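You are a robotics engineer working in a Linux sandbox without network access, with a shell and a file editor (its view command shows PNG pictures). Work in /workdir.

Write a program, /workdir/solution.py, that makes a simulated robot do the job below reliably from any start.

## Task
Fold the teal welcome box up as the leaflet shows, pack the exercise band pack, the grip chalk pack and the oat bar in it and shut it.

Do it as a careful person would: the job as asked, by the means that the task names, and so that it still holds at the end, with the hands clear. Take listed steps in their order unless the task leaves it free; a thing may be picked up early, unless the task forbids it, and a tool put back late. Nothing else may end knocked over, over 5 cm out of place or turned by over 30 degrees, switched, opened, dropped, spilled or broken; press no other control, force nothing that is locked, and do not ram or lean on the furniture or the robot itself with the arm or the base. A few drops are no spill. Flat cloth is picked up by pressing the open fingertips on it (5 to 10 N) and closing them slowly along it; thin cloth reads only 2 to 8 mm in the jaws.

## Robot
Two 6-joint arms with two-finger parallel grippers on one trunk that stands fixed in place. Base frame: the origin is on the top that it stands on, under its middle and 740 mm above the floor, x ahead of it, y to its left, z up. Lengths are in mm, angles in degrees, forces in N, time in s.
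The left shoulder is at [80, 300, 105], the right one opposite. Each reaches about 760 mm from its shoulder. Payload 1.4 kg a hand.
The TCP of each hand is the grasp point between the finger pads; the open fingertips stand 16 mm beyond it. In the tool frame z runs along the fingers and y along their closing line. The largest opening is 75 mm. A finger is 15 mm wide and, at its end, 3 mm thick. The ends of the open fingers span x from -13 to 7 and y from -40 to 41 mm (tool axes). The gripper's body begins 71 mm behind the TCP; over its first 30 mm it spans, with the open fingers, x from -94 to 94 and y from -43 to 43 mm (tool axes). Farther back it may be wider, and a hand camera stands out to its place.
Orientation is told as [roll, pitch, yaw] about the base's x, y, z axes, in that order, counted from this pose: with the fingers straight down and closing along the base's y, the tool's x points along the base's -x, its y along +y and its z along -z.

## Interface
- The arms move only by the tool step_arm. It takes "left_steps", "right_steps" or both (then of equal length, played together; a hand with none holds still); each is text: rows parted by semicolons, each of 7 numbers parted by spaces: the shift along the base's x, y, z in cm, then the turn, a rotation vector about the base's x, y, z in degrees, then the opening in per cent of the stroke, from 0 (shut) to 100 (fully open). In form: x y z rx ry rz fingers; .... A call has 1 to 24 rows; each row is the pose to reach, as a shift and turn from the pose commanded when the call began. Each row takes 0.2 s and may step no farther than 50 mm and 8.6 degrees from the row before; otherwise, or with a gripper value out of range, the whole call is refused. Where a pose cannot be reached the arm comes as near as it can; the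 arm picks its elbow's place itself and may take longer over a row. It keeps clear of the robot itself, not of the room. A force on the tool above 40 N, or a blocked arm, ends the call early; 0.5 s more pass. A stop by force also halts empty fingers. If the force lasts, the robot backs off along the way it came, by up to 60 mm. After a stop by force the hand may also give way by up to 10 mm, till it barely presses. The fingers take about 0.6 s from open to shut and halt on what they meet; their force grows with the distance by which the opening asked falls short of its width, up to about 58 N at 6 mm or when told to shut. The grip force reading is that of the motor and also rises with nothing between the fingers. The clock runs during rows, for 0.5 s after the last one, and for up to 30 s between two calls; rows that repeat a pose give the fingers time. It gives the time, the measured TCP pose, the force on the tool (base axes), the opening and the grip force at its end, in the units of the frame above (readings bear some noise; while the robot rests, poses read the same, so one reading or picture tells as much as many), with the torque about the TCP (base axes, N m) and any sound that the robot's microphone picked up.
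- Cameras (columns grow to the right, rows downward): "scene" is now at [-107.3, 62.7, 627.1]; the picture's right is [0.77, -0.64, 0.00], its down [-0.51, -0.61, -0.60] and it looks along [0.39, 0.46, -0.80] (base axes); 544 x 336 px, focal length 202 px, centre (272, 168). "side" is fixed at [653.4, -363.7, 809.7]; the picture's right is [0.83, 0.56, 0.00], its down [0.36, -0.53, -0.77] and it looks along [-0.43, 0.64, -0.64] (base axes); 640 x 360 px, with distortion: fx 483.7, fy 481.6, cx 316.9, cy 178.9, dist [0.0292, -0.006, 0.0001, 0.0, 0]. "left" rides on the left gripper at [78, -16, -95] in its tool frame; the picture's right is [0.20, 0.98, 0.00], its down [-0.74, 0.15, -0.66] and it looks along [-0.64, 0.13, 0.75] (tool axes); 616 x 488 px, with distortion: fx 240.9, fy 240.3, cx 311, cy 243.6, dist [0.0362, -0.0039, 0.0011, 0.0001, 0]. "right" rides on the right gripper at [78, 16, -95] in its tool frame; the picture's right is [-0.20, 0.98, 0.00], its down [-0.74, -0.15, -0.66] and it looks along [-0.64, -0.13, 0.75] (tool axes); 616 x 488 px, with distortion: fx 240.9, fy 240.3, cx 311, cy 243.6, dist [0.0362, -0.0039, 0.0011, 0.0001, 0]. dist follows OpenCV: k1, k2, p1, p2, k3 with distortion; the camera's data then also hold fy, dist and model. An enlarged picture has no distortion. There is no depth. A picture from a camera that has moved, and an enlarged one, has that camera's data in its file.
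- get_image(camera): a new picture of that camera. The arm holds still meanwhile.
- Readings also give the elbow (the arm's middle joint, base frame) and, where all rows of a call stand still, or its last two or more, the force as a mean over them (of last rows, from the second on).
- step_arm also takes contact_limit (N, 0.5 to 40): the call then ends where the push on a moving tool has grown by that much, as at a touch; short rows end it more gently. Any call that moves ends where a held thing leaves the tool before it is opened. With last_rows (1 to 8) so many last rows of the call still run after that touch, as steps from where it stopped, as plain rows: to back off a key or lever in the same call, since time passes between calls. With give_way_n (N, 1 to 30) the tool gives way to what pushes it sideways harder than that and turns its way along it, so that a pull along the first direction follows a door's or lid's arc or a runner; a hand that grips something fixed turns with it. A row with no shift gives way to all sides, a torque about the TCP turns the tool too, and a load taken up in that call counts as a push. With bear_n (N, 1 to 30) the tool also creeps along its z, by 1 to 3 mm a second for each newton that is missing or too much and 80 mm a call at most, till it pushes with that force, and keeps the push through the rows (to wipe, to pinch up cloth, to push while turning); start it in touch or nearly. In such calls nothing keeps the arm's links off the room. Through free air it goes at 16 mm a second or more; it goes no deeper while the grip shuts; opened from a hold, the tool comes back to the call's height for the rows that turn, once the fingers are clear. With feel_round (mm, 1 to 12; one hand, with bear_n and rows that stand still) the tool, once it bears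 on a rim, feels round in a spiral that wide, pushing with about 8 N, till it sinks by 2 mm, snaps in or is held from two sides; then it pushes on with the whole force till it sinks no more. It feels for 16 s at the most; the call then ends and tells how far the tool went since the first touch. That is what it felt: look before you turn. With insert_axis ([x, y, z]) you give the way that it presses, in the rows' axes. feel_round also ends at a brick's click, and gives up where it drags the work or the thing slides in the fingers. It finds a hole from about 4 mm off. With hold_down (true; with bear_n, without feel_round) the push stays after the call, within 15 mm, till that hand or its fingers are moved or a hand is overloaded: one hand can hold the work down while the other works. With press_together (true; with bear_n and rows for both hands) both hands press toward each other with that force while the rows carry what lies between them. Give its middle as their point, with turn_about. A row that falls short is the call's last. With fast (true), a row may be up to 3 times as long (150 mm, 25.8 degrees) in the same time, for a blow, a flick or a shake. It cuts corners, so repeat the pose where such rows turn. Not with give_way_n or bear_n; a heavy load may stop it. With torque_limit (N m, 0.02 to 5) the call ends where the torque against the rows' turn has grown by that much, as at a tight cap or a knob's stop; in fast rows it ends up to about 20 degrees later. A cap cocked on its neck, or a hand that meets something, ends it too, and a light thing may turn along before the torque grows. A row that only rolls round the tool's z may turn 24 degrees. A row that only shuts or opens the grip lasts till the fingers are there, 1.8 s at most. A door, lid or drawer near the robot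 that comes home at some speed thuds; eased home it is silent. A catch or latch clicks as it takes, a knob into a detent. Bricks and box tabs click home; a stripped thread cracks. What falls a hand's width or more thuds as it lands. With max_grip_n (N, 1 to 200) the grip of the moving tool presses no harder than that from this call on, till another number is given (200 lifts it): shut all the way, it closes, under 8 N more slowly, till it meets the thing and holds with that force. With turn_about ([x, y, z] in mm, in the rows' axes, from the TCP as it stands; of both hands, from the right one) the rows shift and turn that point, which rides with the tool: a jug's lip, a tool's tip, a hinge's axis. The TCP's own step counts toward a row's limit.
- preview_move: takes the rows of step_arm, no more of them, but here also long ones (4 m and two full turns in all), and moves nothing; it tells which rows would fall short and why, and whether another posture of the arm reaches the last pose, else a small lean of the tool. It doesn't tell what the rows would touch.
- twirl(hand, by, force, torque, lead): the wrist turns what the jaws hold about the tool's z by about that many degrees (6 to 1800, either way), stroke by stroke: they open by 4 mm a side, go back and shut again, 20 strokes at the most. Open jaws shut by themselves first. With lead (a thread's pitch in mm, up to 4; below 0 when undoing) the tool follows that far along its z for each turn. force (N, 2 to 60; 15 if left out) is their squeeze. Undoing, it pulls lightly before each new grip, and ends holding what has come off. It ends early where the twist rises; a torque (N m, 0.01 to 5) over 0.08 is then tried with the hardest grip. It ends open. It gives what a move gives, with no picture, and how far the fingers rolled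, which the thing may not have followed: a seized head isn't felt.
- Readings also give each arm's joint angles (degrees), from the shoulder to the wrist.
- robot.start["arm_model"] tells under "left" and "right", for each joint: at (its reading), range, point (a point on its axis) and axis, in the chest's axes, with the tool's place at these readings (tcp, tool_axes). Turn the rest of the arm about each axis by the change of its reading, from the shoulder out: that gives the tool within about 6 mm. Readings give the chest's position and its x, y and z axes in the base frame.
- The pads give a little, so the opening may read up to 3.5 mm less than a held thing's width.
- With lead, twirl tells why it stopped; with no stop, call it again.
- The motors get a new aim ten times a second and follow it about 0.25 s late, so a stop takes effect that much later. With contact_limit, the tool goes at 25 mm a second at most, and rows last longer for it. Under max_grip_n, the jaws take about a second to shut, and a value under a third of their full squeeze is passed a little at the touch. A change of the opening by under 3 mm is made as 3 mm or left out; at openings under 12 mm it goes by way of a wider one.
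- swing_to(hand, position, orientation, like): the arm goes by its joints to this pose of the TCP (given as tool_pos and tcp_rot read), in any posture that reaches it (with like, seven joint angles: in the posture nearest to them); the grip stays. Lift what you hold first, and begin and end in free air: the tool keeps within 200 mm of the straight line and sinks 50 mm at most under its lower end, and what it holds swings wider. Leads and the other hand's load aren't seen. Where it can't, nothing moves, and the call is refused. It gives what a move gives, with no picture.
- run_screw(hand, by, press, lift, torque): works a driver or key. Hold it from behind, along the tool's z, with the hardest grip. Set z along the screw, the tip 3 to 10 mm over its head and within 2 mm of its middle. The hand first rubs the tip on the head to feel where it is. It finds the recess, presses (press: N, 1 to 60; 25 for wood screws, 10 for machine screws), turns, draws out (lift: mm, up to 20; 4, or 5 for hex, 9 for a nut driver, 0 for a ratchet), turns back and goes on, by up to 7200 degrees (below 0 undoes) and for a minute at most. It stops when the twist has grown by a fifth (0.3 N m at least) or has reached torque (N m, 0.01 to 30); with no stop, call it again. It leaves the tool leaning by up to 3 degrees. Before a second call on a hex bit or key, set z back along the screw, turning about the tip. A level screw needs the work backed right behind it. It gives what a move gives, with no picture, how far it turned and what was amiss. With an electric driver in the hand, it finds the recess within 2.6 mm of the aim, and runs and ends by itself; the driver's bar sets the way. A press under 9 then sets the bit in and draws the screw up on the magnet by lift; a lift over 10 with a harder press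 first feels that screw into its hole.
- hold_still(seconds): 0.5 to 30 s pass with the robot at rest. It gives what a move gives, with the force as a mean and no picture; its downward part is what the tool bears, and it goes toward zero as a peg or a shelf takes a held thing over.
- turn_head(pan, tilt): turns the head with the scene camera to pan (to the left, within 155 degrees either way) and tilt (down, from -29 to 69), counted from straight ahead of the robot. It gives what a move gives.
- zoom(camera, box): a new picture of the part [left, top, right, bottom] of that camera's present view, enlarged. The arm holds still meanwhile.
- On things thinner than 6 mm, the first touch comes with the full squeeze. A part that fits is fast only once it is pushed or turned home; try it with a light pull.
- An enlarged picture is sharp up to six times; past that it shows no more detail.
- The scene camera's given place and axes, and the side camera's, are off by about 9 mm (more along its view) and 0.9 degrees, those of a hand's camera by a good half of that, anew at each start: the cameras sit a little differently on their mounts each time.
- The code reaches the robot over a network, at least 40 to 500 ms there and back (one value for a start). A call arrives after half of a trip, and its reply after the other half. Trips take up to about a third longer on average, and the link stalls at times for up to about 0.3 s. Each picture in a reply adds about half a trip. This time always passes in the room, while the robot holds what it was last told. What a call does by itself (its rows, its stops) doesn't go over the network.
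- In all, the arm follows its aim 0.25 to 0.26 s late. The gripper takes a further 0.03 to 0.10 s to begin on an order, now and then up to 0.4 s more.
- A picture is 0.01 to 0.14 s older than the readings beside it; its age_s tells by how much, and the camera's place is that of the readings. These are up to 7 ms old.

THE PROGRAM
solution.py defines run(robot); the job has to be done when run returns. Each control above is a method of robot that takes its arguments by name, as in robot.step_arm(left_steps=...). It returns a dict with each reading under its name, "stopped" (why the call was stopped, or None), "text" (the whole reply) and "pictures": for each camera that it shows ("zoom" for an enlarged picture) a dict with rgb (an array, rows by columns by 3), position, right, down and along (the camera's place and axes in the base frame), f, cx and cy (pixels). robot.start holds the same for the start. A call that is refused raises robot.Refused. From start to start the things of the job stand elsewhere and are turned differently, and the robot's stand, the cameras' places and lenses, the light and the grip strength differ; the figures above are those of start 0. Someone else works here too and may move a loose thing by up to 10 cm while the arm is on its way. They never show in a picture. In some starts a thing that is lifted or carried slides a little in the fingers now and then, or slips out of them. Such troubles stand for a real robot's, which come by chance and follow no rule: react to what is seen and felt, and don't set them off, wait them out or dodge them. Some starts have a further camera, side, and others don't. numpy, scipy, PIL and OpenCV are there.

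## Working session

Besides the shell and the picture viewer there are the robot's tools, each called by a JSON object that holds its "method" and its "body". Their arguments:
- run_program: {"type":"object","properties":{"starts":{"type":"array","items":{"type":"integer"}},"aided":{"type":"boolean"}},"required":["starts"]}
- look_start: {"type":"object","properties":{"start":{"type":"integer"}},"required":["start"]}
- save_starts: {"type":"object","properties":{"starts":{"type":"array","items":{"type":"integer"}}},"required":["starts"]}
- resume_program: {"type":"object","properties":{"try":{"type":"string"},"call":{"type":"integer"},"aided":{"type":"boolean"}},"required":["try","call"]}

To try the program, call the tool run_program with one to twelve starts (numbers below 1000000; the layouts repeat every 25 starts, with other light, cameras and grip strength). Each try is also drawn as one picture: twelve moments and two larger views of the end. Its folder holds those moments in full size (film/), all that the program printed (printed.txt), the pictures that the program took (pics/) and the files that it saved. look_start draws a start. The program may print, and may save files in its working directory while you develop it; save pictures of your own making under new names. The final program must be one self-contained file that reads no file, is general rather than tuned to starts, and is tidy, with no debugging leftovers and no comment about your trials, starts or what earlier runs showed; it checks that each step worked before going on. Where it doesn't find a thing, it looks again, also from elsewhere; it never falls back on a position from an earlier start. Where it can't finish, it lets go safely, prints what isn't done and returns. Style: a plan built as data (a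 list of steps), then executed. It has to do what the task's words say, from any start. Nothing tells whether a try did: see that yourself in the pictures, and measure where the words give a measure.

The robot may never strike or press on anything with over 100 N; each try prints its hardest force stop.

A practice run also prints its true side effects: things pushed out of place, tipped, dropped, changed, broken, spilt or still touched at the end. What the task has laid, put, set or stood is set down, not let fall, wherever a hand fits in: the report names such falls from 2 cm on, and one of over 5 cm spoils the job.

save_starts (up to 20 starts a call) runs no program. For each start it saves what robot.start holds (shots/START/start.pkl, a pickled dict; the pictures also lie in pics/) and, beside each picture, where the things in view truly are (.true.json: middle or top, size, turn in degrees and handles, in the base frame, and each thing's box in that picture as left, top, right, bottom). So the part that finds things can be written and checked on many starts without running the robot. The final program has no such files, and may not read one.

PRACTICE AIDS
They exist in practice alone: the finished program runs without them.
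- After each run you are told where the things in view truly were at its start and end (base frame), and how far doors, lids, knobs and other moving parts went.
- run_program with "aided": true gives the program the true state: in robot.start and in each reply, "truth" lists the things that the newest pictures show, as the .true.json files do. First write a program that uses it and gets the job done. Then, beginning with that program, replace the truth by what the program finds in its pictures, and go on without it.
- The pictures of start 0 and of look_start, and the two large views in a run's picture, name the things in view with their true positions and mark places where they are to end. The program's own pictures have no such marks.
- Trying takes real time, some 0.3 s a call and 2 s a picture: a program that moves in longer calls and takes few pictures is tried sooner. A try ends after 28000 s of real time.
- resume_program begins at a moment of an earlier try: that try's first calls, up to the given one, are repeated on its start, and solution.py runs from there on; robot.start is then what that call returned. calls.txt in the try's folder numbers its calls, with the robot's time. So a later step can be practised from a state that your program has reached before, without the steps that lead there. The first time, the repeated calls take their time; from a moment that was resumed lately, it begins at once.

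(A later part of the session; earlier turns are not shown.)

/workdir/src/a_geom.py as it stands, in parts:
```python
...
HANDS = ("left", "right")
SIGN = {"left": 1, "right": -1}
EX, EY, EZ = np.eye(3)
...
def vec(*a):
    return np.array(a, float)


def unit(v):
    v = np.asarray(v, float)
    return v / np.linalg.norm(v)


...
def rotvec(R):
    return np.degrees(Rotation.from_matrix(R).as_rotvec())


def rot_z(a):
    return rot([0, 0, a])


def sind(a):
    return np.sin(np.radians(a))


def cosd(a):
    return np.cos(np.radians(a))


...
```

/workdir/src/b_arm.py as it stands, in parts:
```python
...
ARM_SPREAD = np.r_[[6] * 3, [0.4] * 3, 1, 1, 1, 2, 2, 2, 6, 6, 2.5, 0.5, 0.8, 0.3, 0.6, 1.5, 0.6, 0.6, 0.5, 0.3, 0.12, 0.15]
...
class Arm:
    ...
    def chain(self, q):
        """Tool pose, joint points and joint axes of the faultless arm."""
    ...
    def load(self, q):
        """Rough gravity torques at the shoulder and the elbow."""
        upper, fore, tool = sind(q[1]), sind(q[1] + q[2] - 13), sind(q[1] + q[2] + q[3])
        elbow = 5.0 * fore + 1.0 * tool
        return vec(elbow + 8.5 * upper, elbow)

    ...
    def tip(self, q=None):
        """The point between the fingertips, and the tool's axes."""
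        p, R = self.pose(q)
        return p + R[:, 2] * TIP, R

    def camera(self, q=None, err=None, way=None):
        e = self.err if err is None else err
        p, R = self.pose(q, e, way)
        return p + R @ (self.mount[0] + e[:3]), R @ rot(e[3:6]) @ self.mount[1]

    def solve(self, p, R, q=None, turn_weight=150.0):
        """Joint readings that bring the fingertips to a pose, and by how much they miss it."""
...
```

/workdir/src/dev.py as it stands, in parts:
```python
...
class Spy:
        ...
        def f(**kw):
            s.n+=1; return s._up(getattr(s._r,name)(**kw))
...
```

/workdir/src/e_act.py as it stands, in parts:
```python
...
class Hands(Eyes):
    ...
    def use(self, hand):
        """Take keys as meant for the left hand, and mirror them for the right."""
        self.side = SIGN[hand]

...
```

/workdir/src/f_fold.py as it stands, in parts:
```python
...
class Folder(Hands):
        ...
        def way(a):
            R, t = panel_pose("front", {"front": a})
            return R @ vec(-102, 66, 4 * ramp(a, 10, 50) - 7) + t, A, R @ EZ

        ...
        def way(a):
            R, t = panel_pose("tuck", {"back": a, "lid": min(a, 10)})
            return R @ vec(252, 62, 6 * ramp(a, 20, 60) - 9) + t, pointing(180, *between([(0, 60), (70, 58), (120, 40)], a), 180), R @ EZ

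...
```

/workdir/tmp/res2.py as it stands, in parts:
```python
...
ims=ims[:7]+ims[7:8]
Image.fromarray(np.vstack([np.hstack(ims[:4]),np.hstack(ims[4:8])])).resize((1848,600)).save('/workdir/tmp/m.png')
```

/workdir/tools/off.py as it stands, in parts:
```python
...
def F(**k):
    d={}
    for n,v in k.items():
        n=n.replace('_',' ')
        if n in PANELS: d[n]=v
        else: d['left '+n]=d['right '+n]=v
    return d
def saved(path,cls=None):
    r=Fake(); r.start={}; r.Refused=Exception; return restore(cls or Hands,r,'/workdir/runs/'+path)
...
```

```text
                                                                                                                                                                                                                                                                                                                                                                                                                                                                                                                                                                                                                                                                                                                                                                                                                                                                                                                                                                                                                                                                                                                                                                                                                                                                                                                                                                                                                                                                                                                                                                                                                                                                                                                                                                                                                                                                                                 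                                                                                                                                                                                                                                                                                                                                                                                                                                                                                                                                                  116 6 {'name': 'teal welcome box', 'centre': [285.0, 48.0, 2.0], 'size': [176.0, 108.0, 3.0], 'yaw': 175.0, 'tilt': 0, 'foot_top_z': [0.0, 3.0]}

start 5: the program ran to its end; ended at 484 s after 304 calls; force stops 0; side effects: none; picture: runs/063_start5/film.png
truly, at the start (base frame, mm): teal welcome box middle [226.0, 240.0, 2.0], turned 105.0 degrees; exercise band pack middle [10.0, 559.0, 17.0], turned 103.0 degrees; teal welcome box inside top [222.0, 239.0, 3.0], turned 105.0 degrees; grip chalk pack middle [99.0, 573.0, 17.0], turned 99.0 degrees; oat bar middle [183.0, 587.0, 16.0], turned 96.0 degrees; teal welcome box front wall middle [305.0, 262.0, 2.0], turned to 0.0 degrees (shut 90.0, open 0.0); teal welcome box right front ear middle [275.0, 366.0, 2.0], turned to -0.0 degrees (shut 90.0, open 0.0); teal welcome box left front ear middle [333.0, 157.0, 2.0], turned to -0.0 degrees (shut 90.0, open 0.0); teal welcome box right outer wall middle [194.0, 353.0, 2.0], turned to -0.0 degrees (shut 90.0, open 0.0); teal welcome box left outer wall middle [257.0, 126.0, 2.0], turned to -0.0 degrees (shut 90.0, open 0.0); teal welcome box right wall top middle [186.0, 384.0, 2.0], turned to 0.0 degrees (shut 90.0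, open 0.0); teal welcome box left wall top middle [265.0, 95.0, 2.0], turned to 0.0 degrees (shut 90.0, open 0.0); teal welcome box right inner wall middle [177.0, 415.0, 2.0], turned to 0.0 degrees (shut 90.0, open 0.0); teal welcome box left inner wall middle [274.0, 65.0, 2.0], turned to 0.0 degrees (shut 90.0, open 0.0); teal welcome box back wall middle [145.0, 218.0, 2.0], turned to -0.0 degrees (shut 90.0, open 0.0); teal welcome box right back ear middle [118.0, 323.0, 2.0], turned to 0.0 degrees (shut 90.0, open 0.0)
truly, at the end (base frame, mm): teal welcome box middle [287.0, 39.0, 2.0], turned 178.0 degrees; exercise band pack middle [10.0, 559.0, 17.0], turned 103.0 degrees; teal welcome box inside top [287.0, 35.0, 3.0], turned 178.0 degrees; grip chalk pack middle [99.0, 573.0, 17.0], turned 99.0 degrees; oat bar middle [183.0, 587.0, 16.0], turned 96.0 degrees; teal welcome box tuck flap middle [278.0, -203.0, 2.0], turned to 0.1 degrees (shut 90.0, open 0.0); teal welcome box lid middle [281.0, -125.0, 2.0], turned to 0.1 degrees (shut 90.0, open 0.0); teal welcome box right lid wing middle [183.0, -122.0, 2.0], turned to 0.3 degrees (shut 90.0, open 0.0); teal welcome box front wall middle [290.0, 122.0, 2.0], turned to 0.0 degrees (shut 90.0, open 0.0); teal welcome box right front ear middle [182.0, 125.0, 2.0], turned to -0.0 degrees (shut 90.0, open 0.0); teal welcome box left lid wing middle [379.0, -129.0, 2.0], turned to 0.3 degrees (shut 90.0, open 0.0); teal welcome box left front ear middle [399.0, 117.0, 2.0], turned to 0.4 degrees (shut 90.0, open 0.0); welcome box board middle [104.0, 574.0, 4.0], turned 99.0 degrees; teal welcome box back wall middle [284.0, -44.0, 2.0], turned to -0.1 degrees (shut 90.0, open 0.0); teal welcome box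 right back ear middle [176.0, -38.0, 2.0], turned to 0.3 degrees (shut 90.0, open 0.0); teal welcome box right outer wall middle [170.0, 44.0, 2.0], turned to 0.0 degrees (shut 90.0, open 0.0)
truly, parts that move: teal welcome box front wall turns from 90 (shut) to 0 (open) degrees: 0 at the start, 0 to 0.1 on the way, 0 at the end; teal welcome box right front ear turns from 90 (shut) to 0 (open) degrees: -0 at the start, -0 to 0.2 on the way, -0 at the end; teal welcome box left front ear turns from 90 (shut) to 0 (open) degrees: -0 at the start, -0 to 0.4 on the way, 0.4 at the end; teal welcome box right outer wall turns from 90 (shut) to 0 (open) degrees: -0 at the start, -0 to 0.1 on the way, 0 at the end; teal welcome box left outer wall turns from 90 (shut) to 0 (open) degrees: -0 at the start, -0.5 to 0.1 on the way, -0.5 at the end; teal welcome box right wall top turns from 90 (shut) to 0 (open) degrees: 0 at the start, 0 to 0 on the way, 0 at the end; teal welcome box left wall top turns from 90 (shut) to 0 (open) degrees: 0 at the start, -0.1 to 0 on the way, -0 at the end; teal welcome box right inner wall turns from 90 (shut) to 0 (open) degrees: 0 at the start, 0 to 0 on the way, 0 at the end
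                                                                                                                                                                                                                                                                                                                                                                                                                                                                                                                                                                                                                                                                                                                                                                                                                                                                                                                                                                                                                                                                                                                                                                                                                                                                                                                                                                                                                                                                                                                                                                                                                                                                                                                                                                                                                                                                                                                                                                                                                                                                                                                                                                                                                                                                                                                                                                                                                                                   116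 7 {'name': 'teal welcome box', 'centre': [287.0, 39.0, 2.0], 'size': [176.0, 108.0, 3.0], 'yaw': 178.0, 'tilt': 0, 'foot_top_z': [0.0, 3.0]}

start 6: the program ran to its end; ended at 391 s after 300 calls; force stops 0; side effects: none; picture: runs/063_start6/film.png
truly, at the start (base frame, mm): teal welcome box middle [237.0, 194.0, 2.0], turned 80.0 degrees; exercise band pack middle [33.0, 522.0, 17.0], turned 105.0 degrees; teal welcome box inside top [233.0, 195.0, 3.0], turned 80.0 degrees; grip chalk pack middle [121.0, 539.0, 17.0], turned 101.0 degrees; oat bar middle [205.0, 555.0, 16.0], turned 98.0 degrees; teal welcome box right front ear middle [336.0, 287.0, 2.0], turned to -0.0 degrees (shut 90.0, open 0.0); teal welcome box front wall middle [319.0, 180.0, 2.0], turned to -0.0 degrees (shut 90.0, open 0.0); teal welcome box right outer wall middle [257.0, 310.0, 2.0], turned to -0.0 degrees (shut 90.0, open 0.0); teal welcome box right wall top middle [263.0, 342.0, 2.0], turned to 0.0 degrees (shut 90.0, open 0.0); teal welcome box right inner wall middle [268.0, 373.0, 2.0], turned to 0.0 degrees (shut 90.0, open 0.0); teal welcome box right back ear middle [176.0, 315.0, 2.0], turned to 0.0 degrees (shut 90.0, open 0.0); teal welcome box left front ear middle [299.0, 73.0, 2.0], turned to -0.0 degrees (shut 90.0, open 0.0); teal welcome box back wall middle [155.0, 209.0, 2.0], turned to -0.0 degrees (shut 90.0, open 0.0); teal welcome box left outer wall middle [217.0, 79.0, 2.0], turned to -0.0 degrees (shut 90.0, open 0.0); teal welcome box left wall top middle [212.0, 47.0, 2.0], turned to 0.0 degrees (shut 90.0, open 0.0); teal welcome box right lid wing middle [92.0, 320.0, 2.0], turned to 0.0 degrees (shut 90.0, open 0.0)
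truly, at the end (base frame, mm): teal welcome box middle [283.0, 41.0, 2.0], turned 178.0 degrees; exercise band pack middle [33.0, 522.0, 17.0], turned 105.0 degrees; teal welcome box inside top [283.0, 37.0, 3.0], turned 178.0 degrees; grip chalk pack middle [121.0, 539.0, 17.0], turned 101.0 degrees; oat bar middle [205.0, 555.0, 16.0], turned 98.0 degrees; teal welcome box tuck flap middle [275.0, -201.0, 2.0], turned to 0.0 degrees (shut 90.0, open 0.0); teal welcome box right front ear middle [177.0, 127.0, 2.0], turned to 0.2 degrees (shut 90.0, open 0.0); teal welcome box front wall middle [286.0, 124.0, 2.0], turned to 0.0 degrees (shut 90.0, open 0.0); teal welcome box lid middle [278.0, -123.0, 2.0], turned to 0.0 degrees (shut 90.0, open 0.0); teal welcome box right lid wing middle [179.0, -120.0, 2.0], turned to 0.3 degrees (shut 90.0, open 0.0); welcome box board middle [126.0, 540.0, 4.0], turned 101.0 degrees; teal welcome box left lid wing middle [376.0, -127.0, 2.0], turned to 0.2 degrees (shut 90.0, open 0.0); teal welcome box left front ear middle [394.0, 119.0, 2.0], turned to 0.1 degrees (shut 90.0, open 0.0); teal welcome box right outer wall middle [166.0, 45.0, 2.0], turned to 0.0 degrees (shut 90.0, open 0.0); teal welcome box back wall middle [280.0, -42.0, 2.0], turned to 0.0 degrees (shut 90.0, open 0.0); teal welcome box right wall top middle [133.0, 46.0, 2.0], turned to 0.0 degrees (shut 90.0, open 0.0)
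truly, parts that move: teal welcome box right front ear turns from 90 (shut) to 0 (open) degrees: -0 at the start, -0 to 0.3 on the way, 0.2 at the end; teal welcome box front wall turns from 90 (shut) to 0 (open) degrees: -0 at the start, -0 to 0.1 on the way, 0 at the end; teal welcome box right outer wall turns from 90 (shut) to 0 (open) degrees: -0 at the start, -0 to -0 on the way, 0 at the end; teal welcome box right wall top turns from 90 (shut) to 0 (open) degrees: 0 at the start, 0 to 0 on the way, 0 at the end; teal welcome box right inner wall turns from 90 (shut) to 0 (open) degrees: 0 at the start, 0 to 0 on the way, 0 at the end; teal welcome box right back ear turns from 90 (shut) to 0 (open) degrees: 0 at the start, 0 to 0.4 on the way, 0.4 at the end; teal welcome box left front ear turns from 90 (shut) to 0 (open) degrees: -0 at the start, -0 to 0.1 on the way, 0.1 at the end; teal welcome box back wall turns from 90 (shut) to 0 (open) degrees: -0 at the start, -0.1 to -0 on the way, 0 at the end
                                                                                                                                                                                                                                                                                                                                                                                                                                                                                                                                                                                                                                                                                                                                                                                                                                                                                                                                                                                                                                                                                                                                                                                                                                                                                                                                                                                                                         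                                                                                                                                                                                                                                                                                                                                                                                                                                                                                                                                                                                                                                                                                                                                                                                                                                                                                                                                                                                                                          102 9 {'name': 'teal welcome box', 'centre': [283.0, 41.0, 2.0], 'size': [176.0, 108.0, 3.0], 'yaw': 178.0, 'tilt': 0, 'foot_top_z': [0.0, 3.0]}

start 7: the program ran to its end; ended at 463 s after 297 calls; force stops 0; side effects: none; picture: runs/063_start7/film.png
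truly, at the start (base frame, mm): teal welcome box middle [203.0, 163.0, 2.0], turned 90.0 degrees; exercise band pack middle [30.0, 480.0, 17.0], turned 93.0 degrees; teal welcome box inside top [199.0, 163.0, 3.0], turned 90.0 degrees; grip chalk pack middle [120.0, 479.0, 17.0], turned 89.0 degrees; oat bar middle [205.0, 478.0, 16.0], turned 86.0 degrees; teal welcome box right front ear middle [285.0, 271.0, 2.0], turned to -0.0 degrees (shut 90.0, open 0.0); teal welcome box front wall middle [286.0, 163.0, 2.0], turned to 0.0 degrees (shut 90.0, open 0.0); teal welcome box right outer wall middle [203.0, 280.0, 2.0], turned to -0.0 degrees (shut 90.0, open 0.0); teal welcome box right wall top middle [203.0, 313.0, 2.0], turned to 0.0 degrees (shut 90.0, open 0.0); teal welcome box right inner wall middle [204.0, 345.0, 2.0], turned to 0.0 degrees (shut 90.0, open 0.0); teal welcome box left front ear middle [285.0, 54.0, 2.0], turned to -0.0 degrees (shut 90.0, open 0.0); teal welcome box right back ear middle [122.0, 272.0, 2.0], turned to 0.0 degrees (shut 90.0, open 0.0); teal welcome box back wall middle [120.0, 163.0, 2.0], turned to -0.0 degrees (shut 90.0, open 0.0); teal welcome box left outer wall middle [203.0, 45.0, 2.0], turned to -0.0 degrees (shut 90.0, open 0.0); welcome box board middle [125.0, 479.0, 4.0], turned 89.0 degrees; teal welcome box left inner wall middle [203.0, -19.0, 2.0], turned to 0.0 degrees (shut 90.0, open 0.0)
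truly, at the end (base frame, mm): teal welcome box middle [278.0, 33.0, 2.0], turned 178.0 degrees; exercise band pack middle [30.0, 480.0, 17.0], turned 93.0 degrees; teal welcome box inside top [278.0, 29.0, 3.0], turned 178.0 degrees; grip chalk pack middle [120.0, 479.0, 17.0], turned 89.0 degrees; oat bar middle [205.0, 478.0, 16.0], turned 86.0 degrees; teal welcome box tuck flap middle [271.0, -209.0, 2.0], turned to -0.0 degrees (shut 90.0, open 0.0); welcome box board middle [125.0, 479.0, 4.0], turned 89.0 degrees; teal welcome box lid middle [273.0, -132.0, 2.0], turned to 0.0 degrees (shut 90.0, open 0.0); teal welcome box right lid wing middle [175.0, -130.0, 2.0], turned to 0.3 degrees (shut 90.0, open 0.0); teal welcome box right front ear middle [172.0, 117.0, 2.0], turned to 0.1 degrees (shut 90.0, open 0.0); teal welcome box front wall middle [281.0, 115.0, 2.0], turned to 0.0 degrees (shut 90.0, open 0.0); teal welcome box left lid wing middle [371.0, -135.0, 2.0], turned to 0.4 degrees (shut 90.0, open 0.0); teal welcome box left front ear middle [389.0, 111.0, 2.0], turned to 0.5 degrees (shut 90.0, open 0.0); teal welcome box back wall middle [276.0, -51.0, 2.0], turned to -0.0 degrees (shut 90.0, open 0.0); teal welcome box right back ear middle [167.0, -46.0, 2.0], turned to 0.5 degrees (shut 90.0, open 0.0); teal welcome box right outer wall middle [161.0, 36.0, 2.0], turned to 0.0 degrees (shut 90.0, open 0.0)
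truly, parts that move: teal welcome box right front ear turns from 90 (shut) to 0 (open) degrees: -0 at the start, -0 to 0.2 on the way, 0.1 at the end; teal welcome box front wall turns from 90 (shut) to 0 (open) degrees: 0 at the start, 0 to 0.1 on the way, 0 at the end; teal welcome box right outer wall turns from 90 (shut) to 0 (open) degrees: -0 at the start, -0 to -0 on the way, 0 at the end; teal welcome box right wall top turns from 90 (shut) to 0 (open) degrees: 0 at the start, 0 to 0 on the way, 0 at the end; teal welcome box right inner wall turns from 90 (shut) to 0 (open) degrees: 0 at the start, 0 to 0 on the way, 0 at the end; teal welcome box left front ear turns from 90 (shut) to 0 (open) degrees: -0 at the start, -0 to 0.6 on the way, 0.5 at the end; teal welcome box right back ear turns from 90 (shut) to 0 (open) degrees: 0 at the start, 0 to 0.5 on the way, 0.5 at the end; teal welcome box back wall turns from 90 (shut) to 0 (open) degrees: -0 at the start, -0.2 to 0.1 on the way, -0 at the end
                                                                                                                                                                                                                                                                                                                                                                                                                                                                                                                                                                                                                                                                                                                                                                                                                                                                                                                                                                                                                                                                                                                                                                                                                                                                                                                                                                                                                         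                                                                                                                                                                                                                                                                                                                                                                                                                                                                                                                                                                                                                                                                                                                                                                                                                                                                                                                                                                                                                          111 8 {'name': 'teal welcome box', 'centre': [278.0, 33.0, 2.0], 'size': [176.0, 108.0, 3.0], 'yaw': 178.0, 'tilt': 0, 'foot_top_z': [0.0, 3.0]}

start 12: the program ran to its end; ended at 414 s after 302 calls; force stops 0; side effects: none; picture: runs/063_start12/film.png
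truly, at the start (base frame, mm): teal welcome box middle [199.0, 216.0, 2.0], turned 103.0 degrees; exercise band pack middle [18.0, 498.0, 17.0], turned 106.0 degrees; teal welcome box inside top [195.0, 215.0, 3.0], turned 103.0 degrees; grip chalk pack middle [105.0, 517.0, 17.0], turned 103.0 degrees; oat bar middle [188.0, 536.0, 16.0], turned 99.0 degrees; teal welcome box front wall middle [280.0, 235.0, 2.0], turned to 0.0 degrees (shut 90.0, open 0.0); teal welcome box right front ear middle [253.0, 341.0, 2.0], turned to -0.0 degrees (shut 90.0, open 0.0); teal welcome box left front ear middle [304.0, 129.0, 2.0], turned to -0.0 degrees (shut 90.0, open 0.0); teal welcome box right outer wall middle [172.0, 330.0, 2.0], turned to -0.0 degrees (shut 90.0, open 0.0); teal welcome box right wall top middle [164.0, 362.0, 2.0], turned to 0.0 degrees (shut 90.0, open 0.0); teal welcome box left outer wall middle [227.0, 102.0, 2.0], turned to -0.0 degrees (shut 90.0, open 0.0); teal welcome box right inner wall middle [157.0, 393.0, 2.0], turned to 0.0 degrees (shut 90.0, open 0.0); teal welcome box left wall top middle [234.0, 70.0, 2.0], turned to 0.0 degrees (shut 90.0, open 0.0); teal welcome box back wall middle [118.0, 197.0, 2.0], turned to -0.0 degrees (shut 90.0, open 0.0); teal welcome box left inner wall middle [242.0, 39.0, 2.0], turned to 0.0 degrees (shut 90.0, open 0.0); teal welcome box right back ear middle [95.0, 302.0, 2.0], turned to 0.0 degrees (shut 90.0, open 0.0)
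truly, at the end (base frame, mm): teal welcome box middle [282.0, 35.0, 2.0], turned -178.0 degrees; exercise band pack middle [18.0, 498.0, 17.0], turned 106.0 degrees; teal welcome box inside top [282.0, 31.0, 3.0], turned -178.0 degrees; grip chalk pack middle [105.0, 517.0, 17.0], turned 103.0 degrees; oat bar middle [188.0, 536.0, 16.0], turned 99.0 degrees; teal welcome box tuck flap middle [289.0, -207.0, 2.0], turned to 0.1 degrees (shut 90.0, open 0.0); teal welcome box right lid wing middle [188.0, -132.0, 2.0], turned to 0.4 degrees (shut 90.0, open 0.0); teal welcome box lid middle [286.0, -129.0, 2.0], turned to -0.0 degrees (shut 90.0, open 0.0); welcome box board middle [110.0, 518.0, 4.0], turned 103.0 degrees; teal welcome box front wall middle [280.0, 118.0, 2.0], turned to 0.0 degrees (shut 90.0, open 0.0); teal welcome box right front ear middle [171.0, 114.0, 2.0], turned to -0.0 degrees (shut 90.0, open 0.0); teal welcome box left lid wing middle [385.0, -127.0, 2.0], turned to 0.4 degrees (shut 90.0, open 0.0); teal welcome box left front ear middle [389.0, 120.0, 2.0], turned to 0.1 degrees (shut 90.0, open 0.0); teal welcome box back wall middle [284.0, -48.0, 2.0], turned to 0.0 degrees (shut 90.0, open 0.0); teal welcome box right back ear middle [176.0, -49.0, 2.0], turned to 0.4 degrees (shut 90.0, open 0.0); teal welcome box right outer wall middle [165.0, 32.0, 2.0], turned to 0.0 degrees (shut 90.0, open 0.0)
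truly, parts that move: teal welcome box front wall turns from 90 (shut) to 0 (open) degrees: 0 at the start, 0 to 0.1 on the way, 0 at the end; teal welcome box right front ear turns from 90 (shut) to 0 (open) degrees: -0 at the start, -0 to 0.2 on the way, -0 at the end; teal welcome box left front ear turns from 90 (shut) to 0 (open) degrees: -0 at the start, -0 to 0.1 on the way, 0.1 at the end; teal welcome box right outer wall turns from 90 (shut) to 0 (open) degrees: -0 at the start, -0 to 0.1 on the way, 0 at the end; teal welcome box right wall top turns from 90 (shut) to 0 (open) degrees: 0 at the start, 0 to 0 on the way, 0 at the end; teal welcome box left outer wall turns from 90 (shut) to 0 (open) degrees: -0 at the start, -0.4 to -0 on the way, -0.4 at the end; teal welcome box right inner wall turns from 90 (shut) to 0 (open) degrees: 0 at the start, 0 to 0 on the way, 0 at the end; teal welcome box left wall top turns from 90 (shut) to 0 (open) degrees: 0 at the start, -0.2 to 0.2 on the way, -0.1 at the end
                                                                                                                                                                                                                                                                                                                                                                                                                                                                                                                                                                                                                                                                                                                                                                                                                                                                                                                                                                                                                                                                                                                                                                                                                                                                                                                                                                                                               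                                                                                                                                                                                                                                                                                                                                                                                                                                                                                                                                                                                                                                                                                                                                                                                                                                                                                                                                                                                                                                    99 7 {'name': 'teal welcome box', 'centre': [282.0, 35.0, 2.0], 'size': [176.0, 108.0, 3.0], 'yaw': -178.0, 'tilt': 0, 'foot_top_z': [0.0, 3.0]}
```

```bash
cd /workdir && cat > tmp/eb.py <<'E'
exec(open('/workdir/tools/off.py').read())
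from scipy.optimize import minimize
def feats(a,q,way,e):
    """columns: twist (dp at camera, dturn deg) per unit parameter"""
    p,A=a.camera(q,e,None); t,R,P,AX=a.chain(q); F={}
    def turn(axis,pt): return np.r_[np.radians(1)*np.cross(axis,p-pt),axis]
    def shift(d): return np.r_[d,0,0,0]
    J=[turn(AX[j],P[j]) for j in range(6)]
    F['mount t']=[shift(R[:,k]) for k in range(3)]; F['mount r']=[turn(R[:,k],p) for k in range(3)]
    F['foot t']=[shift(d) for d in np.eye(3)]; F['foot r']=[turn(d,P[0]) for d in np.eye(3)]
    # gravity torques
    hand=t+R@vec(-30,0,-90); pts=[((P[1]+P[2])/2,1.0,2),(P[2],0.0,2),((P[2]+P[3])/2,0.7,3),(P[3],0.4,3),(P[4],0.4,4),(hand,0.9,6)]
    tq=[sum(m*np.cross(c-P[j],-9.81*EZ)@AX[j]/1000 for c,m,k in pts if j<k) for j in range(6)]
    for j in range(6):
        F['zero%d'%j]=[J[j]]; F['scale%d'%j]=[J[j]*(q[j]-MID[j]*(SIGN[a.hand] if j in(0,) else 1))/90]
        for n in (1,2,3,4): F['h%d_%d'%(n,j)]=[J[j]*sind(n*q[j]),J[j]*cosd(n*q[j])]
        F['way%d'%j]=[-J[j]*way[j]]
        if j: F['sag%d'%j]=[J[j]*tq[j]]; F['sgn%d'%j]=[J[j]*np.tanh(tq[j]/0.05)]
        u=unit(np.cross(AX[j],AX[j+1] if j<5 and abs(AX[j]@AX[j+1])<.5 else (P[j+1]-P[j] if j<5 else R[:,0]))); v=np.cross(AX[j],u)
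        F['tilt%d'%j]=[turn(u,P[j]),turn(v,P[j])]; F['link%d'%j]=[shift(u),shift(v),shift(AX[j])]
    return F,J,tq
MID=vec(45,10,100,50,90,0)
D=[]
for s in (2,3,5,6,7,12):
    b=saved(f'063_start{s}/dense.pkl',Job); T=b.robot.T['box']; box=vec(*T['centre'][:2],T['yaw']+90)
    for h in HANDS:
        a=b.arms[h]; vs=[v for v in b.views if v[0]==h]; e=a.err.copy(); e[18:]=0
        def miss(x,W=True):
            e[:18]=x*ARM_SPREAD[:18]; out=[]
            for _,st,k,p,A,w in vs:
                at,axes=a.camera(st[0],e,None); R=rot_z(-box[2]); out.append(np.r_[R@(at-[*box[:2],0])-p,rotvec(R@axes@A.T)])
            return np.array(out)
        x=least_squares(lambda x:np.r_[(miss(x)*[1,1,1,4,4,4]).ravel()/3,x],e[:18]/ARM_SPREAD[:18],loss='soft_l1',max_nfev=6).x; r=-miss(x)
        R=rot_z(box[2]); R6=np.kron(np.eye(2),R); r=r@R6.T
        C=[R6@(np.linalg.inv(v[5].T@v[5])-np.diag(vec(.5,.5,.5,.12,.12,.12)**2))@R6.T for v in vs]
        fs=[feats(a,v[1][0],v[1][1],e) for v in vs]
        print(s,h,len(vs),'rms',np.sqrt((r**2).mean(0)),'max',np.abs(r).max(0))
        D.append(dict(s=s,h=h,r=r,C=C,F={k:np.vstack([np.array(f[0][k]).T for f in fs]) for k in fs[0][0]},J=np.array([f[1] for f in fs]),tq=np.array([f[2] for f in fs]),q=np.array([v[1][0] for v in vs]),way=np.array([v[1][1] for v in vs]),e=e.copy(),tip=np.array([a.tip(v[1][0])[0]-a.camera(v[1][0])[0] for v in vs])))
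pickle.dump(D,open('/workdir/tmp/D.pkl','wb'))
E
python3 tmp/eb.py
```

```text
2 left 53 rms [3.6 1.6 1.2 0.7 0.5 0.9] max [15.1  5.1  3.7  1.9  1.2  3.5]
2 right 53 rms [1.6 1.6 1.2 0.6 0.6 0.7] max [4.4 4.2 3.  1.1 1.6 1.6]
3 left 53 rms [2.1 1.5 1.6 0.8 0.6 0.8] max [5.2 4.6 3.5 1.7 1.2 2.2]
3 right 53 rms [1.9 1.6 1.6 0.7 0.6 0.6] max [4.6 5.7 4.  1.6 1.6 1.2]
5 left 53 rms [1.7 1.8 1.4 0.6 0.6 0.6] max [4.8 7.1 3.1 1.6 1.7 1.6]
5 right 52 rms [1.6 1.8 1.4 0.7 0.6 0.5] max [3.5 5.9 3.1 1.8 1.2 1.2]
6 left 49 rms [3.9 1.2 1.  0.3 0.3 0.7] max [14.6  2.7  4.   0.9  0.8  2.7]
6 right 42 rms [1.5 1.3 1.1 0.3 0.3 0.3] max [3.5 2.8 2.2 0.9 0.8 1. ]
7 left 51 rms [3.7 1.4 2.  0.6 0.6 0.9] max [13.6  4.6  5.9  2.1  1.3  3.2]
7 right 49 rms [1.9 1.9 1.5 0.6 0.6 0.7] max [4.3 6.2 4.7 1.4 1.5 1.5]
12 left 46 rms [1.  0.8 1.  0.3 0.3 0.2] max [2.9 1.8 2.7 0.6 0.9 0.7]
12 right 42 rms [1.7 1.3 1.  0.3 0.3 0.3] max [4.1 3.2 2.8 0.8 1.  0.9]
```

```bash
cd /workdir && cat > tmp/eb2.py <<'E'
import pickle,numpy as np,re,sys
from scipy.linalg import block_diag,cho_factor,cho_solve
np.set_printoptions(suppress=True,precision=2,linewidth=200)
D=pickle.load(open('/workdir/tmp/D.pkl','rb')); keys=list(D[0]['F'])
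var={k:(25. if k in('mount t','foot t') else 1. if k.startswith(('link','zero','mount r','foot r')) else .1) for k in keys}; fl=np.array([.3,.3,.3,.01,.01,.01])
for d in D:
    d['X']=np.hstack([d['F'][k] for k in keys]); d['g']=np.concatenate([[i]*d['F'][k].shape[1] for i,k in enumerate(keys)]); d['w']=np.ones(len(d['r']))
v=np.array([var[k] for k in keys])
for it in range(150):
    num=np.zeros(len(keys)); den=np.zeros(len(keys)); rs=[]; 
    for d in D:
        Wi=[np.linalg.inv(C+np.diag(fl))*w for C,w in zip(d['C'],d['w'])]; X=d['X'].reshape(len(Wi),6,-1)
        WX=np.einsum('nij,njk->nik',np.array(Wi),X).reshape(-1,X.shape[2]); H=d['X'].T@WX+np.diag(1/v[d['g']]); S=np.linalg.inv(H); m=S@(WX.T@d['r'].ravel())
        d['m'],d['S']=m,S; res=d['r']-(d['X']@m).reshape(-1,6); d['res']=res
        chi=np.array([r@W@r/w for r,W,w in zip(res,Wi,d['w'])]); d['w']=(8+6)/(8+chi); d['chi']=chi
        np.add.at(num,d['g'],m**2); np.add.at(den,d['g'],1-np.diag(S)/v[d['g']]); rs.append(res)
    v=np.maximum(num/np.maximum(den,1e-9),1e-6)
    for i,k in enumerate(keys):
        if k in('mount t','foot t','mount r','foot r') or k.startswith('zero'): v[i]=25 if k[-1]=='t' else 1
    fl=np.maximum(0.5*(np.vstack(rs)**2).mean(0),[.02]*3+[.001]*3)
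print('floor',np.sqrt(fl),'chi',np.mean([d['chi'].mean() for d in D]))
for fam in ('scale','h1_','h2_','h3_','h4_','way','sag','sgn','tilt','link'):
    print(fam.ljust(6),' '.join('%5.2f'%np.sqrt(v[keys.index(fam+str(j))]) if fam+str(j) in keys else '    -' for j in range(6)))
for d in D:
    print(d['s'],d['h'][0],'rms',np.sqrt((d['res']**2).mean(0)),'|',*[fam+str(np.array([d['m'][d['g']==keys.index(fam+str(j))][0] for j in range(6) if fam+str(j) in keys])) for fam in('way','sag','sgn')])
pickle.dump((D,keys,v,fl),open('/workdir/tmp/D2.pkl','wb'))
E
time python3 tmp/eb2.py
```

```text
floor [1.47 0.81 0.72 0.27 0.24 0.33] chi 9.669961746994785
scale   0.02  0.00  0.28  0.55  0.00  0.01
h1_     0.03  0.00  0.00  0.00  0.00  0.00
h2_     0.00  0.00  0.00  0.00  0.00  0.05
h3_     0.00  0.00  0.00  0.00  0.00  0.03
h4_     0.00  0.00  0.00  0.00  0.00  0.03
way     0.19  0.05  0.01  0.34  0.34  0.35
sag        -  0.05  0.07  0.36  0.32  1.02
sgn        -  0.00  0.00  0.14  0.05  0.00
tilt    0.13  0.00  0.07  0.12  0.04  0.00
link    0.00  0.22  0.44  0.00  0.00  0.00
2 l rms [3.32 1.21 0.82 0.48 0.27 0.76] | way[ 0.19  0.03  0.   -0.43 -0.36 -0.34] sag[0.02 0.04 0.44 0.1  0.63] sgn[-0.   -0.    0.13  0.05  0.  ]
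2 r rms [1.33 1.18 0.93 0.39 0.37 0.32] | way[ 0.23 -0.02  0.   -0.44 -0.36 -0.44] sag[ 0.03  0.08  0.38  0.24 -1.19] sgn[-0.   -0.    0.06 -0.01 -0.  ]
3 l rms [1.27 1.07 1.1  0.48 0.42 0.47] | way[ 0.21  0.    0.   -0.49 -0.46 -0.5 ] sag[0.08 0.03 0.32 0.61 0.52] sgn[ 0.    0.   -0.05  0.04  0.  ]
3 r rms [1.28 1.01 1.06 0.4  0.39 0.29] | way[ 0.23 -0.05  0.   -0.35 -0.53 -0.39] sag[ 0.01  0.07  0.43  0.14 -1.58] sgn[-0.   -0.    0.11  0.   -0.  ]
5 l rms [1.2  1.55 0.94 0.37 0.39 0.36] | way[ 0.2   0.07  0.01 -0.32 -0.46 -0.4 ] sag[ 0.04  0.02  0.37  0.27 -0.46] sgn[-0.    0.    0.08  0.01 -0.  ]
5 r rms [1.16 1.23 1.05 0.48 0.39 0.32] | way[ 0.18  0.04  0.01 -0.36 -0.38 -0.42] sag[ 0.03  0.01  0.31 -0.08  0.63] sgn[-0.    0.    0.18 -0.01  0.  ]
6 l rms [3.85 0.97 0.78 0.22 0.24 0.7 ] | way[ 0.14  0.03  0.   -0.12 -0.11 -0.02] sag[ 0.05  0.03  0.22  0.27 -0.9 ] sgn[-0.   -0.    0.1   0.01 -0.  ]
6 r rms [1.43 1.   0.89 0.27 0.26 0.21] | way[ 0.12  0.09  0.   -0.19 -0.08 -0.1 ] sag[ 0.07  0.07  0.33  0.29 -0.13] sgn[-0.   -0.    0.05  0.02  0.  ]
7 l rms [3.24 1.15 1.37 0.38 0.4  0.73] | way[ 0.17  0.02  0.   -0.44 -0.4  -0.35] sag[ 0.04  0.07  0.18 -0.02 -0.74] sgn[ 0.   -0.    0.23  0.04 -0.  ]
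7 r rms [1.28 1.23 1.27 0.4  0.34 0.35] | way[ 0.22  0.01  0.   -0.39 -0.32 -0.52] sag[ 0.01  0.05  0.36  0.07 -0.16] sgn[-0.    0.    0.12 -0.01 -0.  ]
12 l rms [0.97 0.73 0.88 0.2  0.21 0.17] | way[ 0.11  0.02 -0.    0.04 -0.01  0.07] sag[ 0.06 -0.    0.32  0.27  0.01] sgn[ 0.    0.    0.12  0.05 -0.  ]
12 r rms [1.65 1.14 0.89 0.31 0.31 0.25] | way[ 0.16  0.03 -0.    0.01  0.04  0.06] sag[0.05 0.02 0.08 0.22 0.92] sgn[-0.   -0.    0.13  0.    0.  ]
real	0m4.504s
user	0m8.470s
sys	0m0.129s
```

```bash
cd /workdir && cat > tmp/eb3.py <<'E'
import pickle,numpy as np
import matplotlib; matplotlib.use('Agg'); import matplotlib.pyplot as plt
D=pickle.load(open('/workdir/tmp/D.pkl','rb'))
fig,ax=plt.subplots(6,6,figsize=(19,11)); W=np.array([1,1,1,4,4,4])
for i,d in enumerate([D[k] for k in (0,6,8,2,1,10)]):
    dq=np.array([np.linalg.solve((J*W)@(J*W).T+0.5*np.eye(6),(J*W)@(r*W)) for J,r in zip(d['J'],d['r'])])
    for j in range(6):
        ax[i,j].scatter(d['q'][:,j],dq[:,j],c=d['way'][:,j],cmap='coolwarm',s=14); ax[i,j].set_title(f"{d['s']}{d['h'][0]} j{j}",fontsize=8,pad=1)
plt.tight_layout(pad=.3); plt.savefig('/workdir/tmp/m.png',dpi=85)
E
python3 tmp/eb3.py; cat runs/063_start2/pics/$(ls runs/063_start2/pics | grep left.json | sed -n 3p); grep -n "get_image" -A3 runs/063_start2/calls.txt | head -8
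```

```text
{"position": [276.1, 75.5, 166.4], "right": [0.9362, -0.0075, -0.3513], "down": [0.284, -0.5726, 0.7692], "along": [-0.207, -0.8198, -0.5339], "f": 240.9, "cx": 311.0, "cy": 243.6, "fy": 240.3, "dist": [0.0362, -0.0039, 0.0011, 0.0001, 0], "model": "radial", "age_s": 0.096}3:3 4.6 s get_image
4-4 5.3 s zoom
5-5 8.6 s step_arm
6-6 12.7 s step_arm
--
15:15 28.2 s get_image
16-16 29.2 s zoom
17-17 31.3 s step_armTraceback (most recent call last):
  File "/workdir/tmp/eb3.py", line 2, in <module>
    import matplotlib; matplotlib.use('Agg'); import matplotlib.pyplot as plt
    ^^^^^^^^^^^^^^^^^
ModuleNotFoundError: No module named 'matplotlib'
```

View /workdir/tmp/m.png

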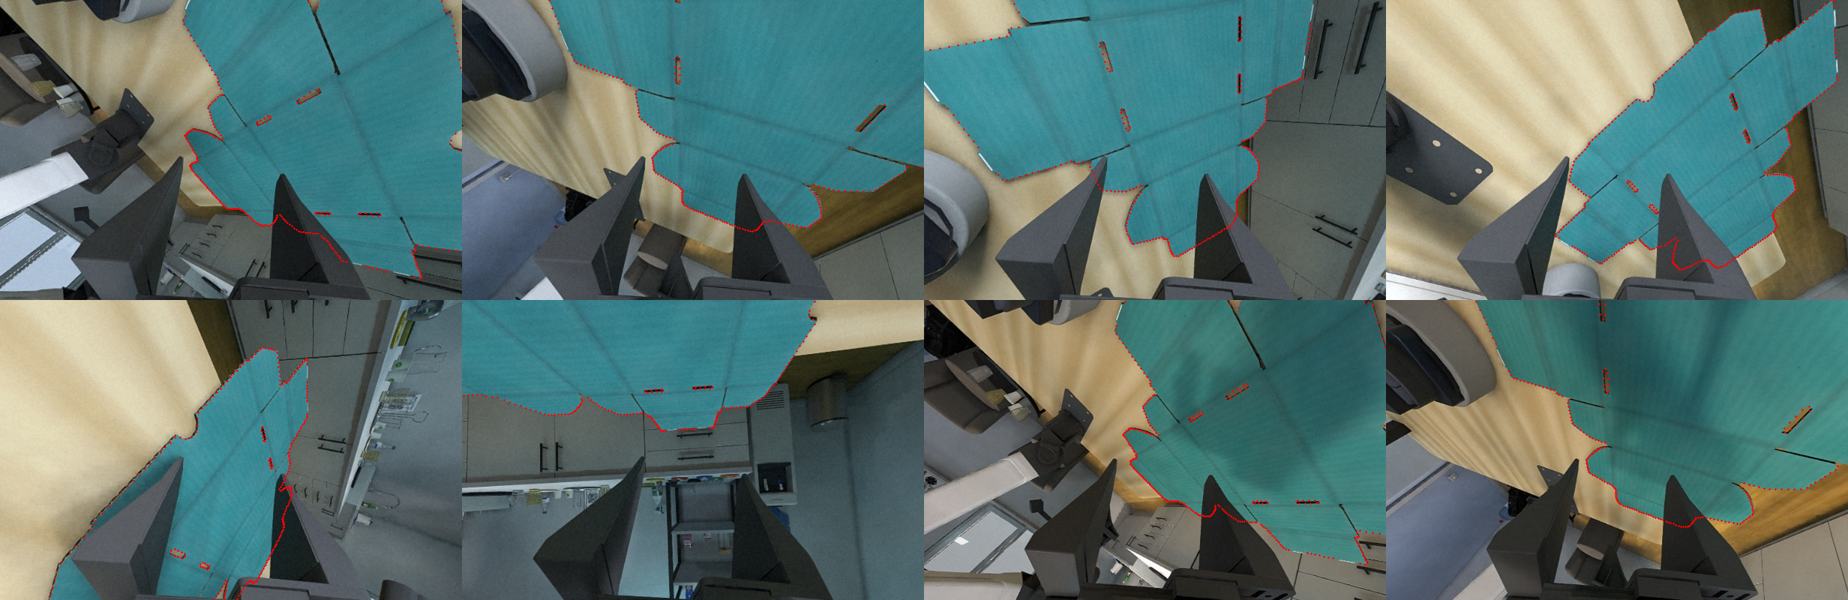

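```bash
cd /workdir && cat > tmp/eb3.py <<'E'
exec(open('/workdir/tools/off.py').read())
D,keys,v,fl=pickle.load(open('/workdir/tmp/D2.pkl','rb'))
for k in (0,6,8):
    d=D[k]; print(d['s'],d['h'],'x',np.round(d['res'][:,0]).astype(int),'\n yaw',np.round(d['res'][:,5],0).astype(int))
for s in (2,12):
    b=saved(f'063_start{s}/dense.pkl',Job); a=b.arms['left']; vs=[v for v in b.views if v[0]=='left']
    fs=[f for f in sorted(glob.glob(f'/workdir/runs/063_start{s}/pics/*_left.json')) if '000_' not in f]
    for f,v in list(zip(fs,vs))[:6]:
        c=json.load(open(f)); p,A=a.camera(v[1][0],np.zeros(26)); A2=np.column_stack([c['right'],c['down'],c['along']])
        t,R,P,AX=a.chain(v[1][0]); J=np.array([np.r_[np.radians(1)*np.cross(AX[j],p-P[j]),4*AX[j]] for j in range(6)])
        print(s,'dq',np.round(np.linalg.solve(J.T,np.r_[c['position']-p,4*rotvec(A2@A.T)]),2),v[1][1])
E
python3 tmp/eb3.py
```

```text
2 left x [11 11  8 15  1  1 -2  1  0  1  0  0  0  0  0  1  0 -2  0  2  2  0 -1 -1 -1  0  1  0  0  0 -2 -1  0  0  0  0  2  0  0 -1  0  0 -1 -1  0  0  1 -1 -1 -2  2 -1 -1] 
 yaw [-2 -3 -2 -3  0  0 -1  0  0  0  0  0  0  0  0  0  0  0  0  0  0  0 -1  0  0 -1  0  0  0  1  0  0  0  0  0  0  0  0  0  0  0  0  0  0  0  0  0  0  0  1 -1  0  0]
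6 left x [14 12 10 15  0  0  0  0  1  2  2  0 -1 -2  1  0  1  0  1  1  1 -2 -1  1  0 -1  0  1  0  1  0 -1  2  1 -2  0  0  0 -1 -2 -1  0  0 -1 -1 -1  0  1 -1] 
 yaw [-2 -2 -2 -3  0  0  0  0  0  0  0  0  0  0  0  0  0  0  0  0  0  0  0  0  0  0  0  0  0  0  0  0  0  0  1  0  0  0  0  0  0  0  0  0  0  0  0  0  0]
7 left x [11 11  8 13  0 -1  0  0  1  1  2 -1 -1  1  4  0  0  1  0  0  0 -1  0  1 -1 -2  1  0  0 -1 -2  0  0  0  0 -2  0  2  1  0 -1  1  1  0  0  1 -1 -1 -2  0  0] 
 yaw [-2 -2 -2 -3  0  1  0  0  0  1  0  0  0  0  0  0  0  0  0  0  0  0  0  0  0  1  0  0  0 -1  0  0  0  0  0  0  0  0  0  0  0 -1  0  0 -1  1  0  0  0  0  0]
2 dq [-0.   0.1  0.  -0.2 -0.6 -0.1] [ 1.  1. -1. -1. -1.  1.]
2 dq [-0.   0.1 -0.1  1.   0.3 -1.3] [ 1.  1. -1.  1.  1. -1.]
2 dq [ 0.1 -0.1  0.1 -0.2  1.4  0.7] [1. 1. 1. 1. 1. 1.]
2 dq [-0.3 -0.1  0.  -1.3 -0.7 -2. ] [-1. -1.  1. -1. -1. -1.]
2 dq [-0.3 -0.1  0.1 -2.1 -0.1 -0.6] [-1. -1.  1. -1.  1. -1.]
2 dq [-0.2  0.1  0.   0.2 -0.   0.7] [-1.  1. -1.  1. -1.  1.]
12 dq [-0.   0.2 -0.1 -0.1 -0.3 -0.1] [ 1.  1. -1. -1. -1.  1.]
12 dq [-0.1  0.1 -0.2  0.6  0.2 -0.9] [ 1.  1. -1.  1.  1. -1.]
12 dq [-0.  -0.1  0.2 -0.   0.8  0.3] [1. 1. 1. 1. 1. 1.]
12 dq [-0.2  0.   0.  -0.6 -0.2 -1. ] [-1. -1.  1. -1. -1. -1.]
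12 dq [-0.2 -0.   0.  -0.9  0.2 -0.3] [-1. -1.  1. -1.  1. -1.]
12 dq [ 15.7 -36.3  39.4 -41.3  34.1  17.8] [ 1.  1. -1. -1. -1.  1.]
```

```bash
cd /workdir
python3 - <<'E'
s=open('/workdir/tmp/eb.py').read()
s=s.replace("e=a.err.copy(); e[18:]=0","""e=a.err.copy(); e[18:]=0
        js=[json.load(open(f)) for f in sorted(glob.glob(f'/workdir/runs/063_start{s}/pics/*_{h}.json'))]; new=[]
        for v in vs[4 if h=='left' and s in (2,6,7) else 0:]:
            q=v[1][0].copy(); p,A=a.camera(q,np.zeros(26)); c=min(js,key=lambda c:np.linalg.norm(c['position']-p)+200*np.linalg.norm(c['along']-A[:,2])+200*np.linalg.norm(c['right']-A[:,0]))
            A2=np.column_stack([c['right'],c['down'],c['along']]); t,R,P,AX=a.chain(q); J=np.array([np.r_[np.radians(1)*np.cross(AX[j],p-P[j]),4*AX[j]] for j in range(6)])
            q+=np.linalg.solve(J@J.T+0.05*np.eye(6),J@np.r_[c['position']-p,4*rotvec(A2@A.T)]); new.append((v[0],(q,v[1][1]),*v[2:]))
        vs=new""")
open('/workdir/tmp/eb.py','w').write(s)
E
python3 tmp/eb.py; python3 tmp/eb2.py
```

```text
2 left 49 rms [1.  0.6 0.8 0.2 0.2 0.2] max [2.1 1.6 2.2 0.5 0.5 0.5]
2 right 53 rms [1.4 1.1 0.9 0.3 0.3 0.3] max [5.  2.9 2.7 0.6 0.5 0.9]
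3 left 53 rms [1.1 1.  0.9 0.2 0.2 0.2] max [4.1 5.  2.4 0.8 0.7 0.6]
3 right 53 rms [1.3 0.8 0.7 0.3 0.2 0.2] max [3.9 2.5 2.4 0.6 0.6 0.6]
5 left 53 rms [1.5 1.4 0.9 0.3 0.3 0.3] max [4.2 6.8 3.3 0.9 1.  1.3]
5 right 52 rms [1.5 1.  1.1 0.3 0.3 0.2] max [3.6 2.8 2.5 0.6 0.7 0.6]
6 left 45 rms [1.2 1.  1.  0.3 0.3 0.3] max [3.1 2.7 3.5 0.5 0.8 0.7]
6 right 42 rms [1.4 1.1 1.2 0.4 0.3 0.2] max [3.9 2.6 2.8 0.9 0.9 0.5]
7 left 47 rms [1.3 0.8 1.4 0.2 0.3 0.2] max [3.6 1.9 5.2 0.6 1.5 0.5]
7 right 49 rms [1.3 1.  1.1 0.3 0.3 0.2] max [3.9 2.4 3.  0.6 0.8 0.6]
12 left 46 rms [1.2 1.2 1.4 0.5 0.5 0.4] max [2.7 3.2 2.7 1.3 2.  0.8]
12 right 42 rms [1.6 1.6 1.3 0.6 0.5 0.4] max [4.3 5.1 3.5 1.3 1.3 0.8]
floor [0.78 0.59 0.6  0.15 0.16 0.11] chi 6.25539106660882
scale   0.05  0.00  0.13  0.23  0.06  0.00
h1_     0.00  0.00  0.00  0.00  0.00  0.00
h2_     0.00  0.01  0.00  0.00  0.00  0.00
h3_     0.00  0.02  0.00  0.00  0.00  0.00
h4_     0.00  0.00  0.00  0.00  0.04  0.01
way     0.17  0.05  0.01  0.12  0.17  0.18
sag        -  0.05  0.00  0.26  0.48  0.33
sgn        -  0.53  0.00  0.15  0.01  0.03
tilt    0.04  0.06  0.04  0.02  0.02  0.00
link    0.00  0.00  0.00  0.00  0.48  0.00
2 l rms [0.68 0.37 0.53 0.12 0.14 0.09] | way[0.17 0.04 0.   0.08 0.14 0.16] sag[ 0.05 -0.    0.21  0.4  -0.08] sgn[-0.03  0.    0.14  0.   -0.01]
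2 r rms [1.28 0.84 0.72 0.19 0.19 0.16] | way[0.17 0.03 0.01 0.08 0.13 0.12] sag[0.03 0.   0.25 0.35 0.17] sgn[0.04 0.   0.13 0.   0.02]
3 l rms [0.78 0.7  0.63 0.11 0.15 0.15] | way[0.17 0.03 0.   0.04 0.09 0.05] sag[0.06 0.   0.25 0.57 0.1 ] sgn[0.74 0.   0.16 0.   0.  ]
3 r rms [1.15 0.63 0.53 0.17 0.18 0.14] | way[0.15 0.01 0.   0.06 0.09 0.07] sag[0.05 0.   0.2  0.36 0.13] sgn[-0.01  0.    0.11  0.    0.01]
5 l rms [1.06 1.22 0.83 0.17 0.21 0.24] | way[0.19 0.05 0.01 0.06 0.1  0.11] sag[0.06 0.   0.31 0.53 0.34] sgn[-0.02 -0.    0.15 -0.    0.03]
5 r rms [1.26 0.75 0.83 0.17 0.23 0.13] | way[0.15 0.05 0.   0.04 0.12 0.08] sag[0.04 0.   0.24 0.13 0.26] sgn[-0.06 -0.    0.15  0.    0.02]
6 l rms [0.94 0.58 0.78 0.17 0.19 0.17] | way[ 0.16  0.01 -0.    0.08  0.14  0.15] sag[ 0.04  0.    0.28  0.55 -0.02] sgn[ 0.06  0.    0.15  0.   -0.  ]
6 r rms [1.4  0.94 0.94 0.22 0.23 0.17] | way[0.14 0.09 0.   0.11 0.18 0.14] sag[0.06 0.   0.05 0.21 0.27] sgn[-0.07 -0.    0.17  0.    0.02]
7 l rms [0.96 0.51 1.2  0.15 0.28 0.12] | way[0.2  0.03 0.   0.02 0.08 0.09] sag[ 0.04  0.    0.26  0.46 -0.05] sgn[ 0.73 -0.    0.2   0.   -0.  ]
7 r rms [1.08 0.78 0.94 0.21 0.2  0.16] | way[0.19 0.04 0.   0.06 0.1  0.1 ] sag[0.03 0.   0.3  0.42 0.14] sgn[0.   0.   0.13 0.   0.02]
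12 l rms [0.95 0.87 0.98 0.29 0.32 0.14] | way[ 0.14  0.01 -0.    0.26  0.34  0.31] sag[ 0.07 -0.    0.28  0.73 -0.13] sgn[ 0.14  0.    0.07  0.   -0.02]
12 r rms [1.53 1.35 1.05 0.43 0.37 0.21] | way[ 0.14  0.08 -0.    0.22  0.26  0.38] sag[0.07 0.   0.22 0.49 0.05] sgn[ 0.3  -0.    0.07  0.    0.01]
```

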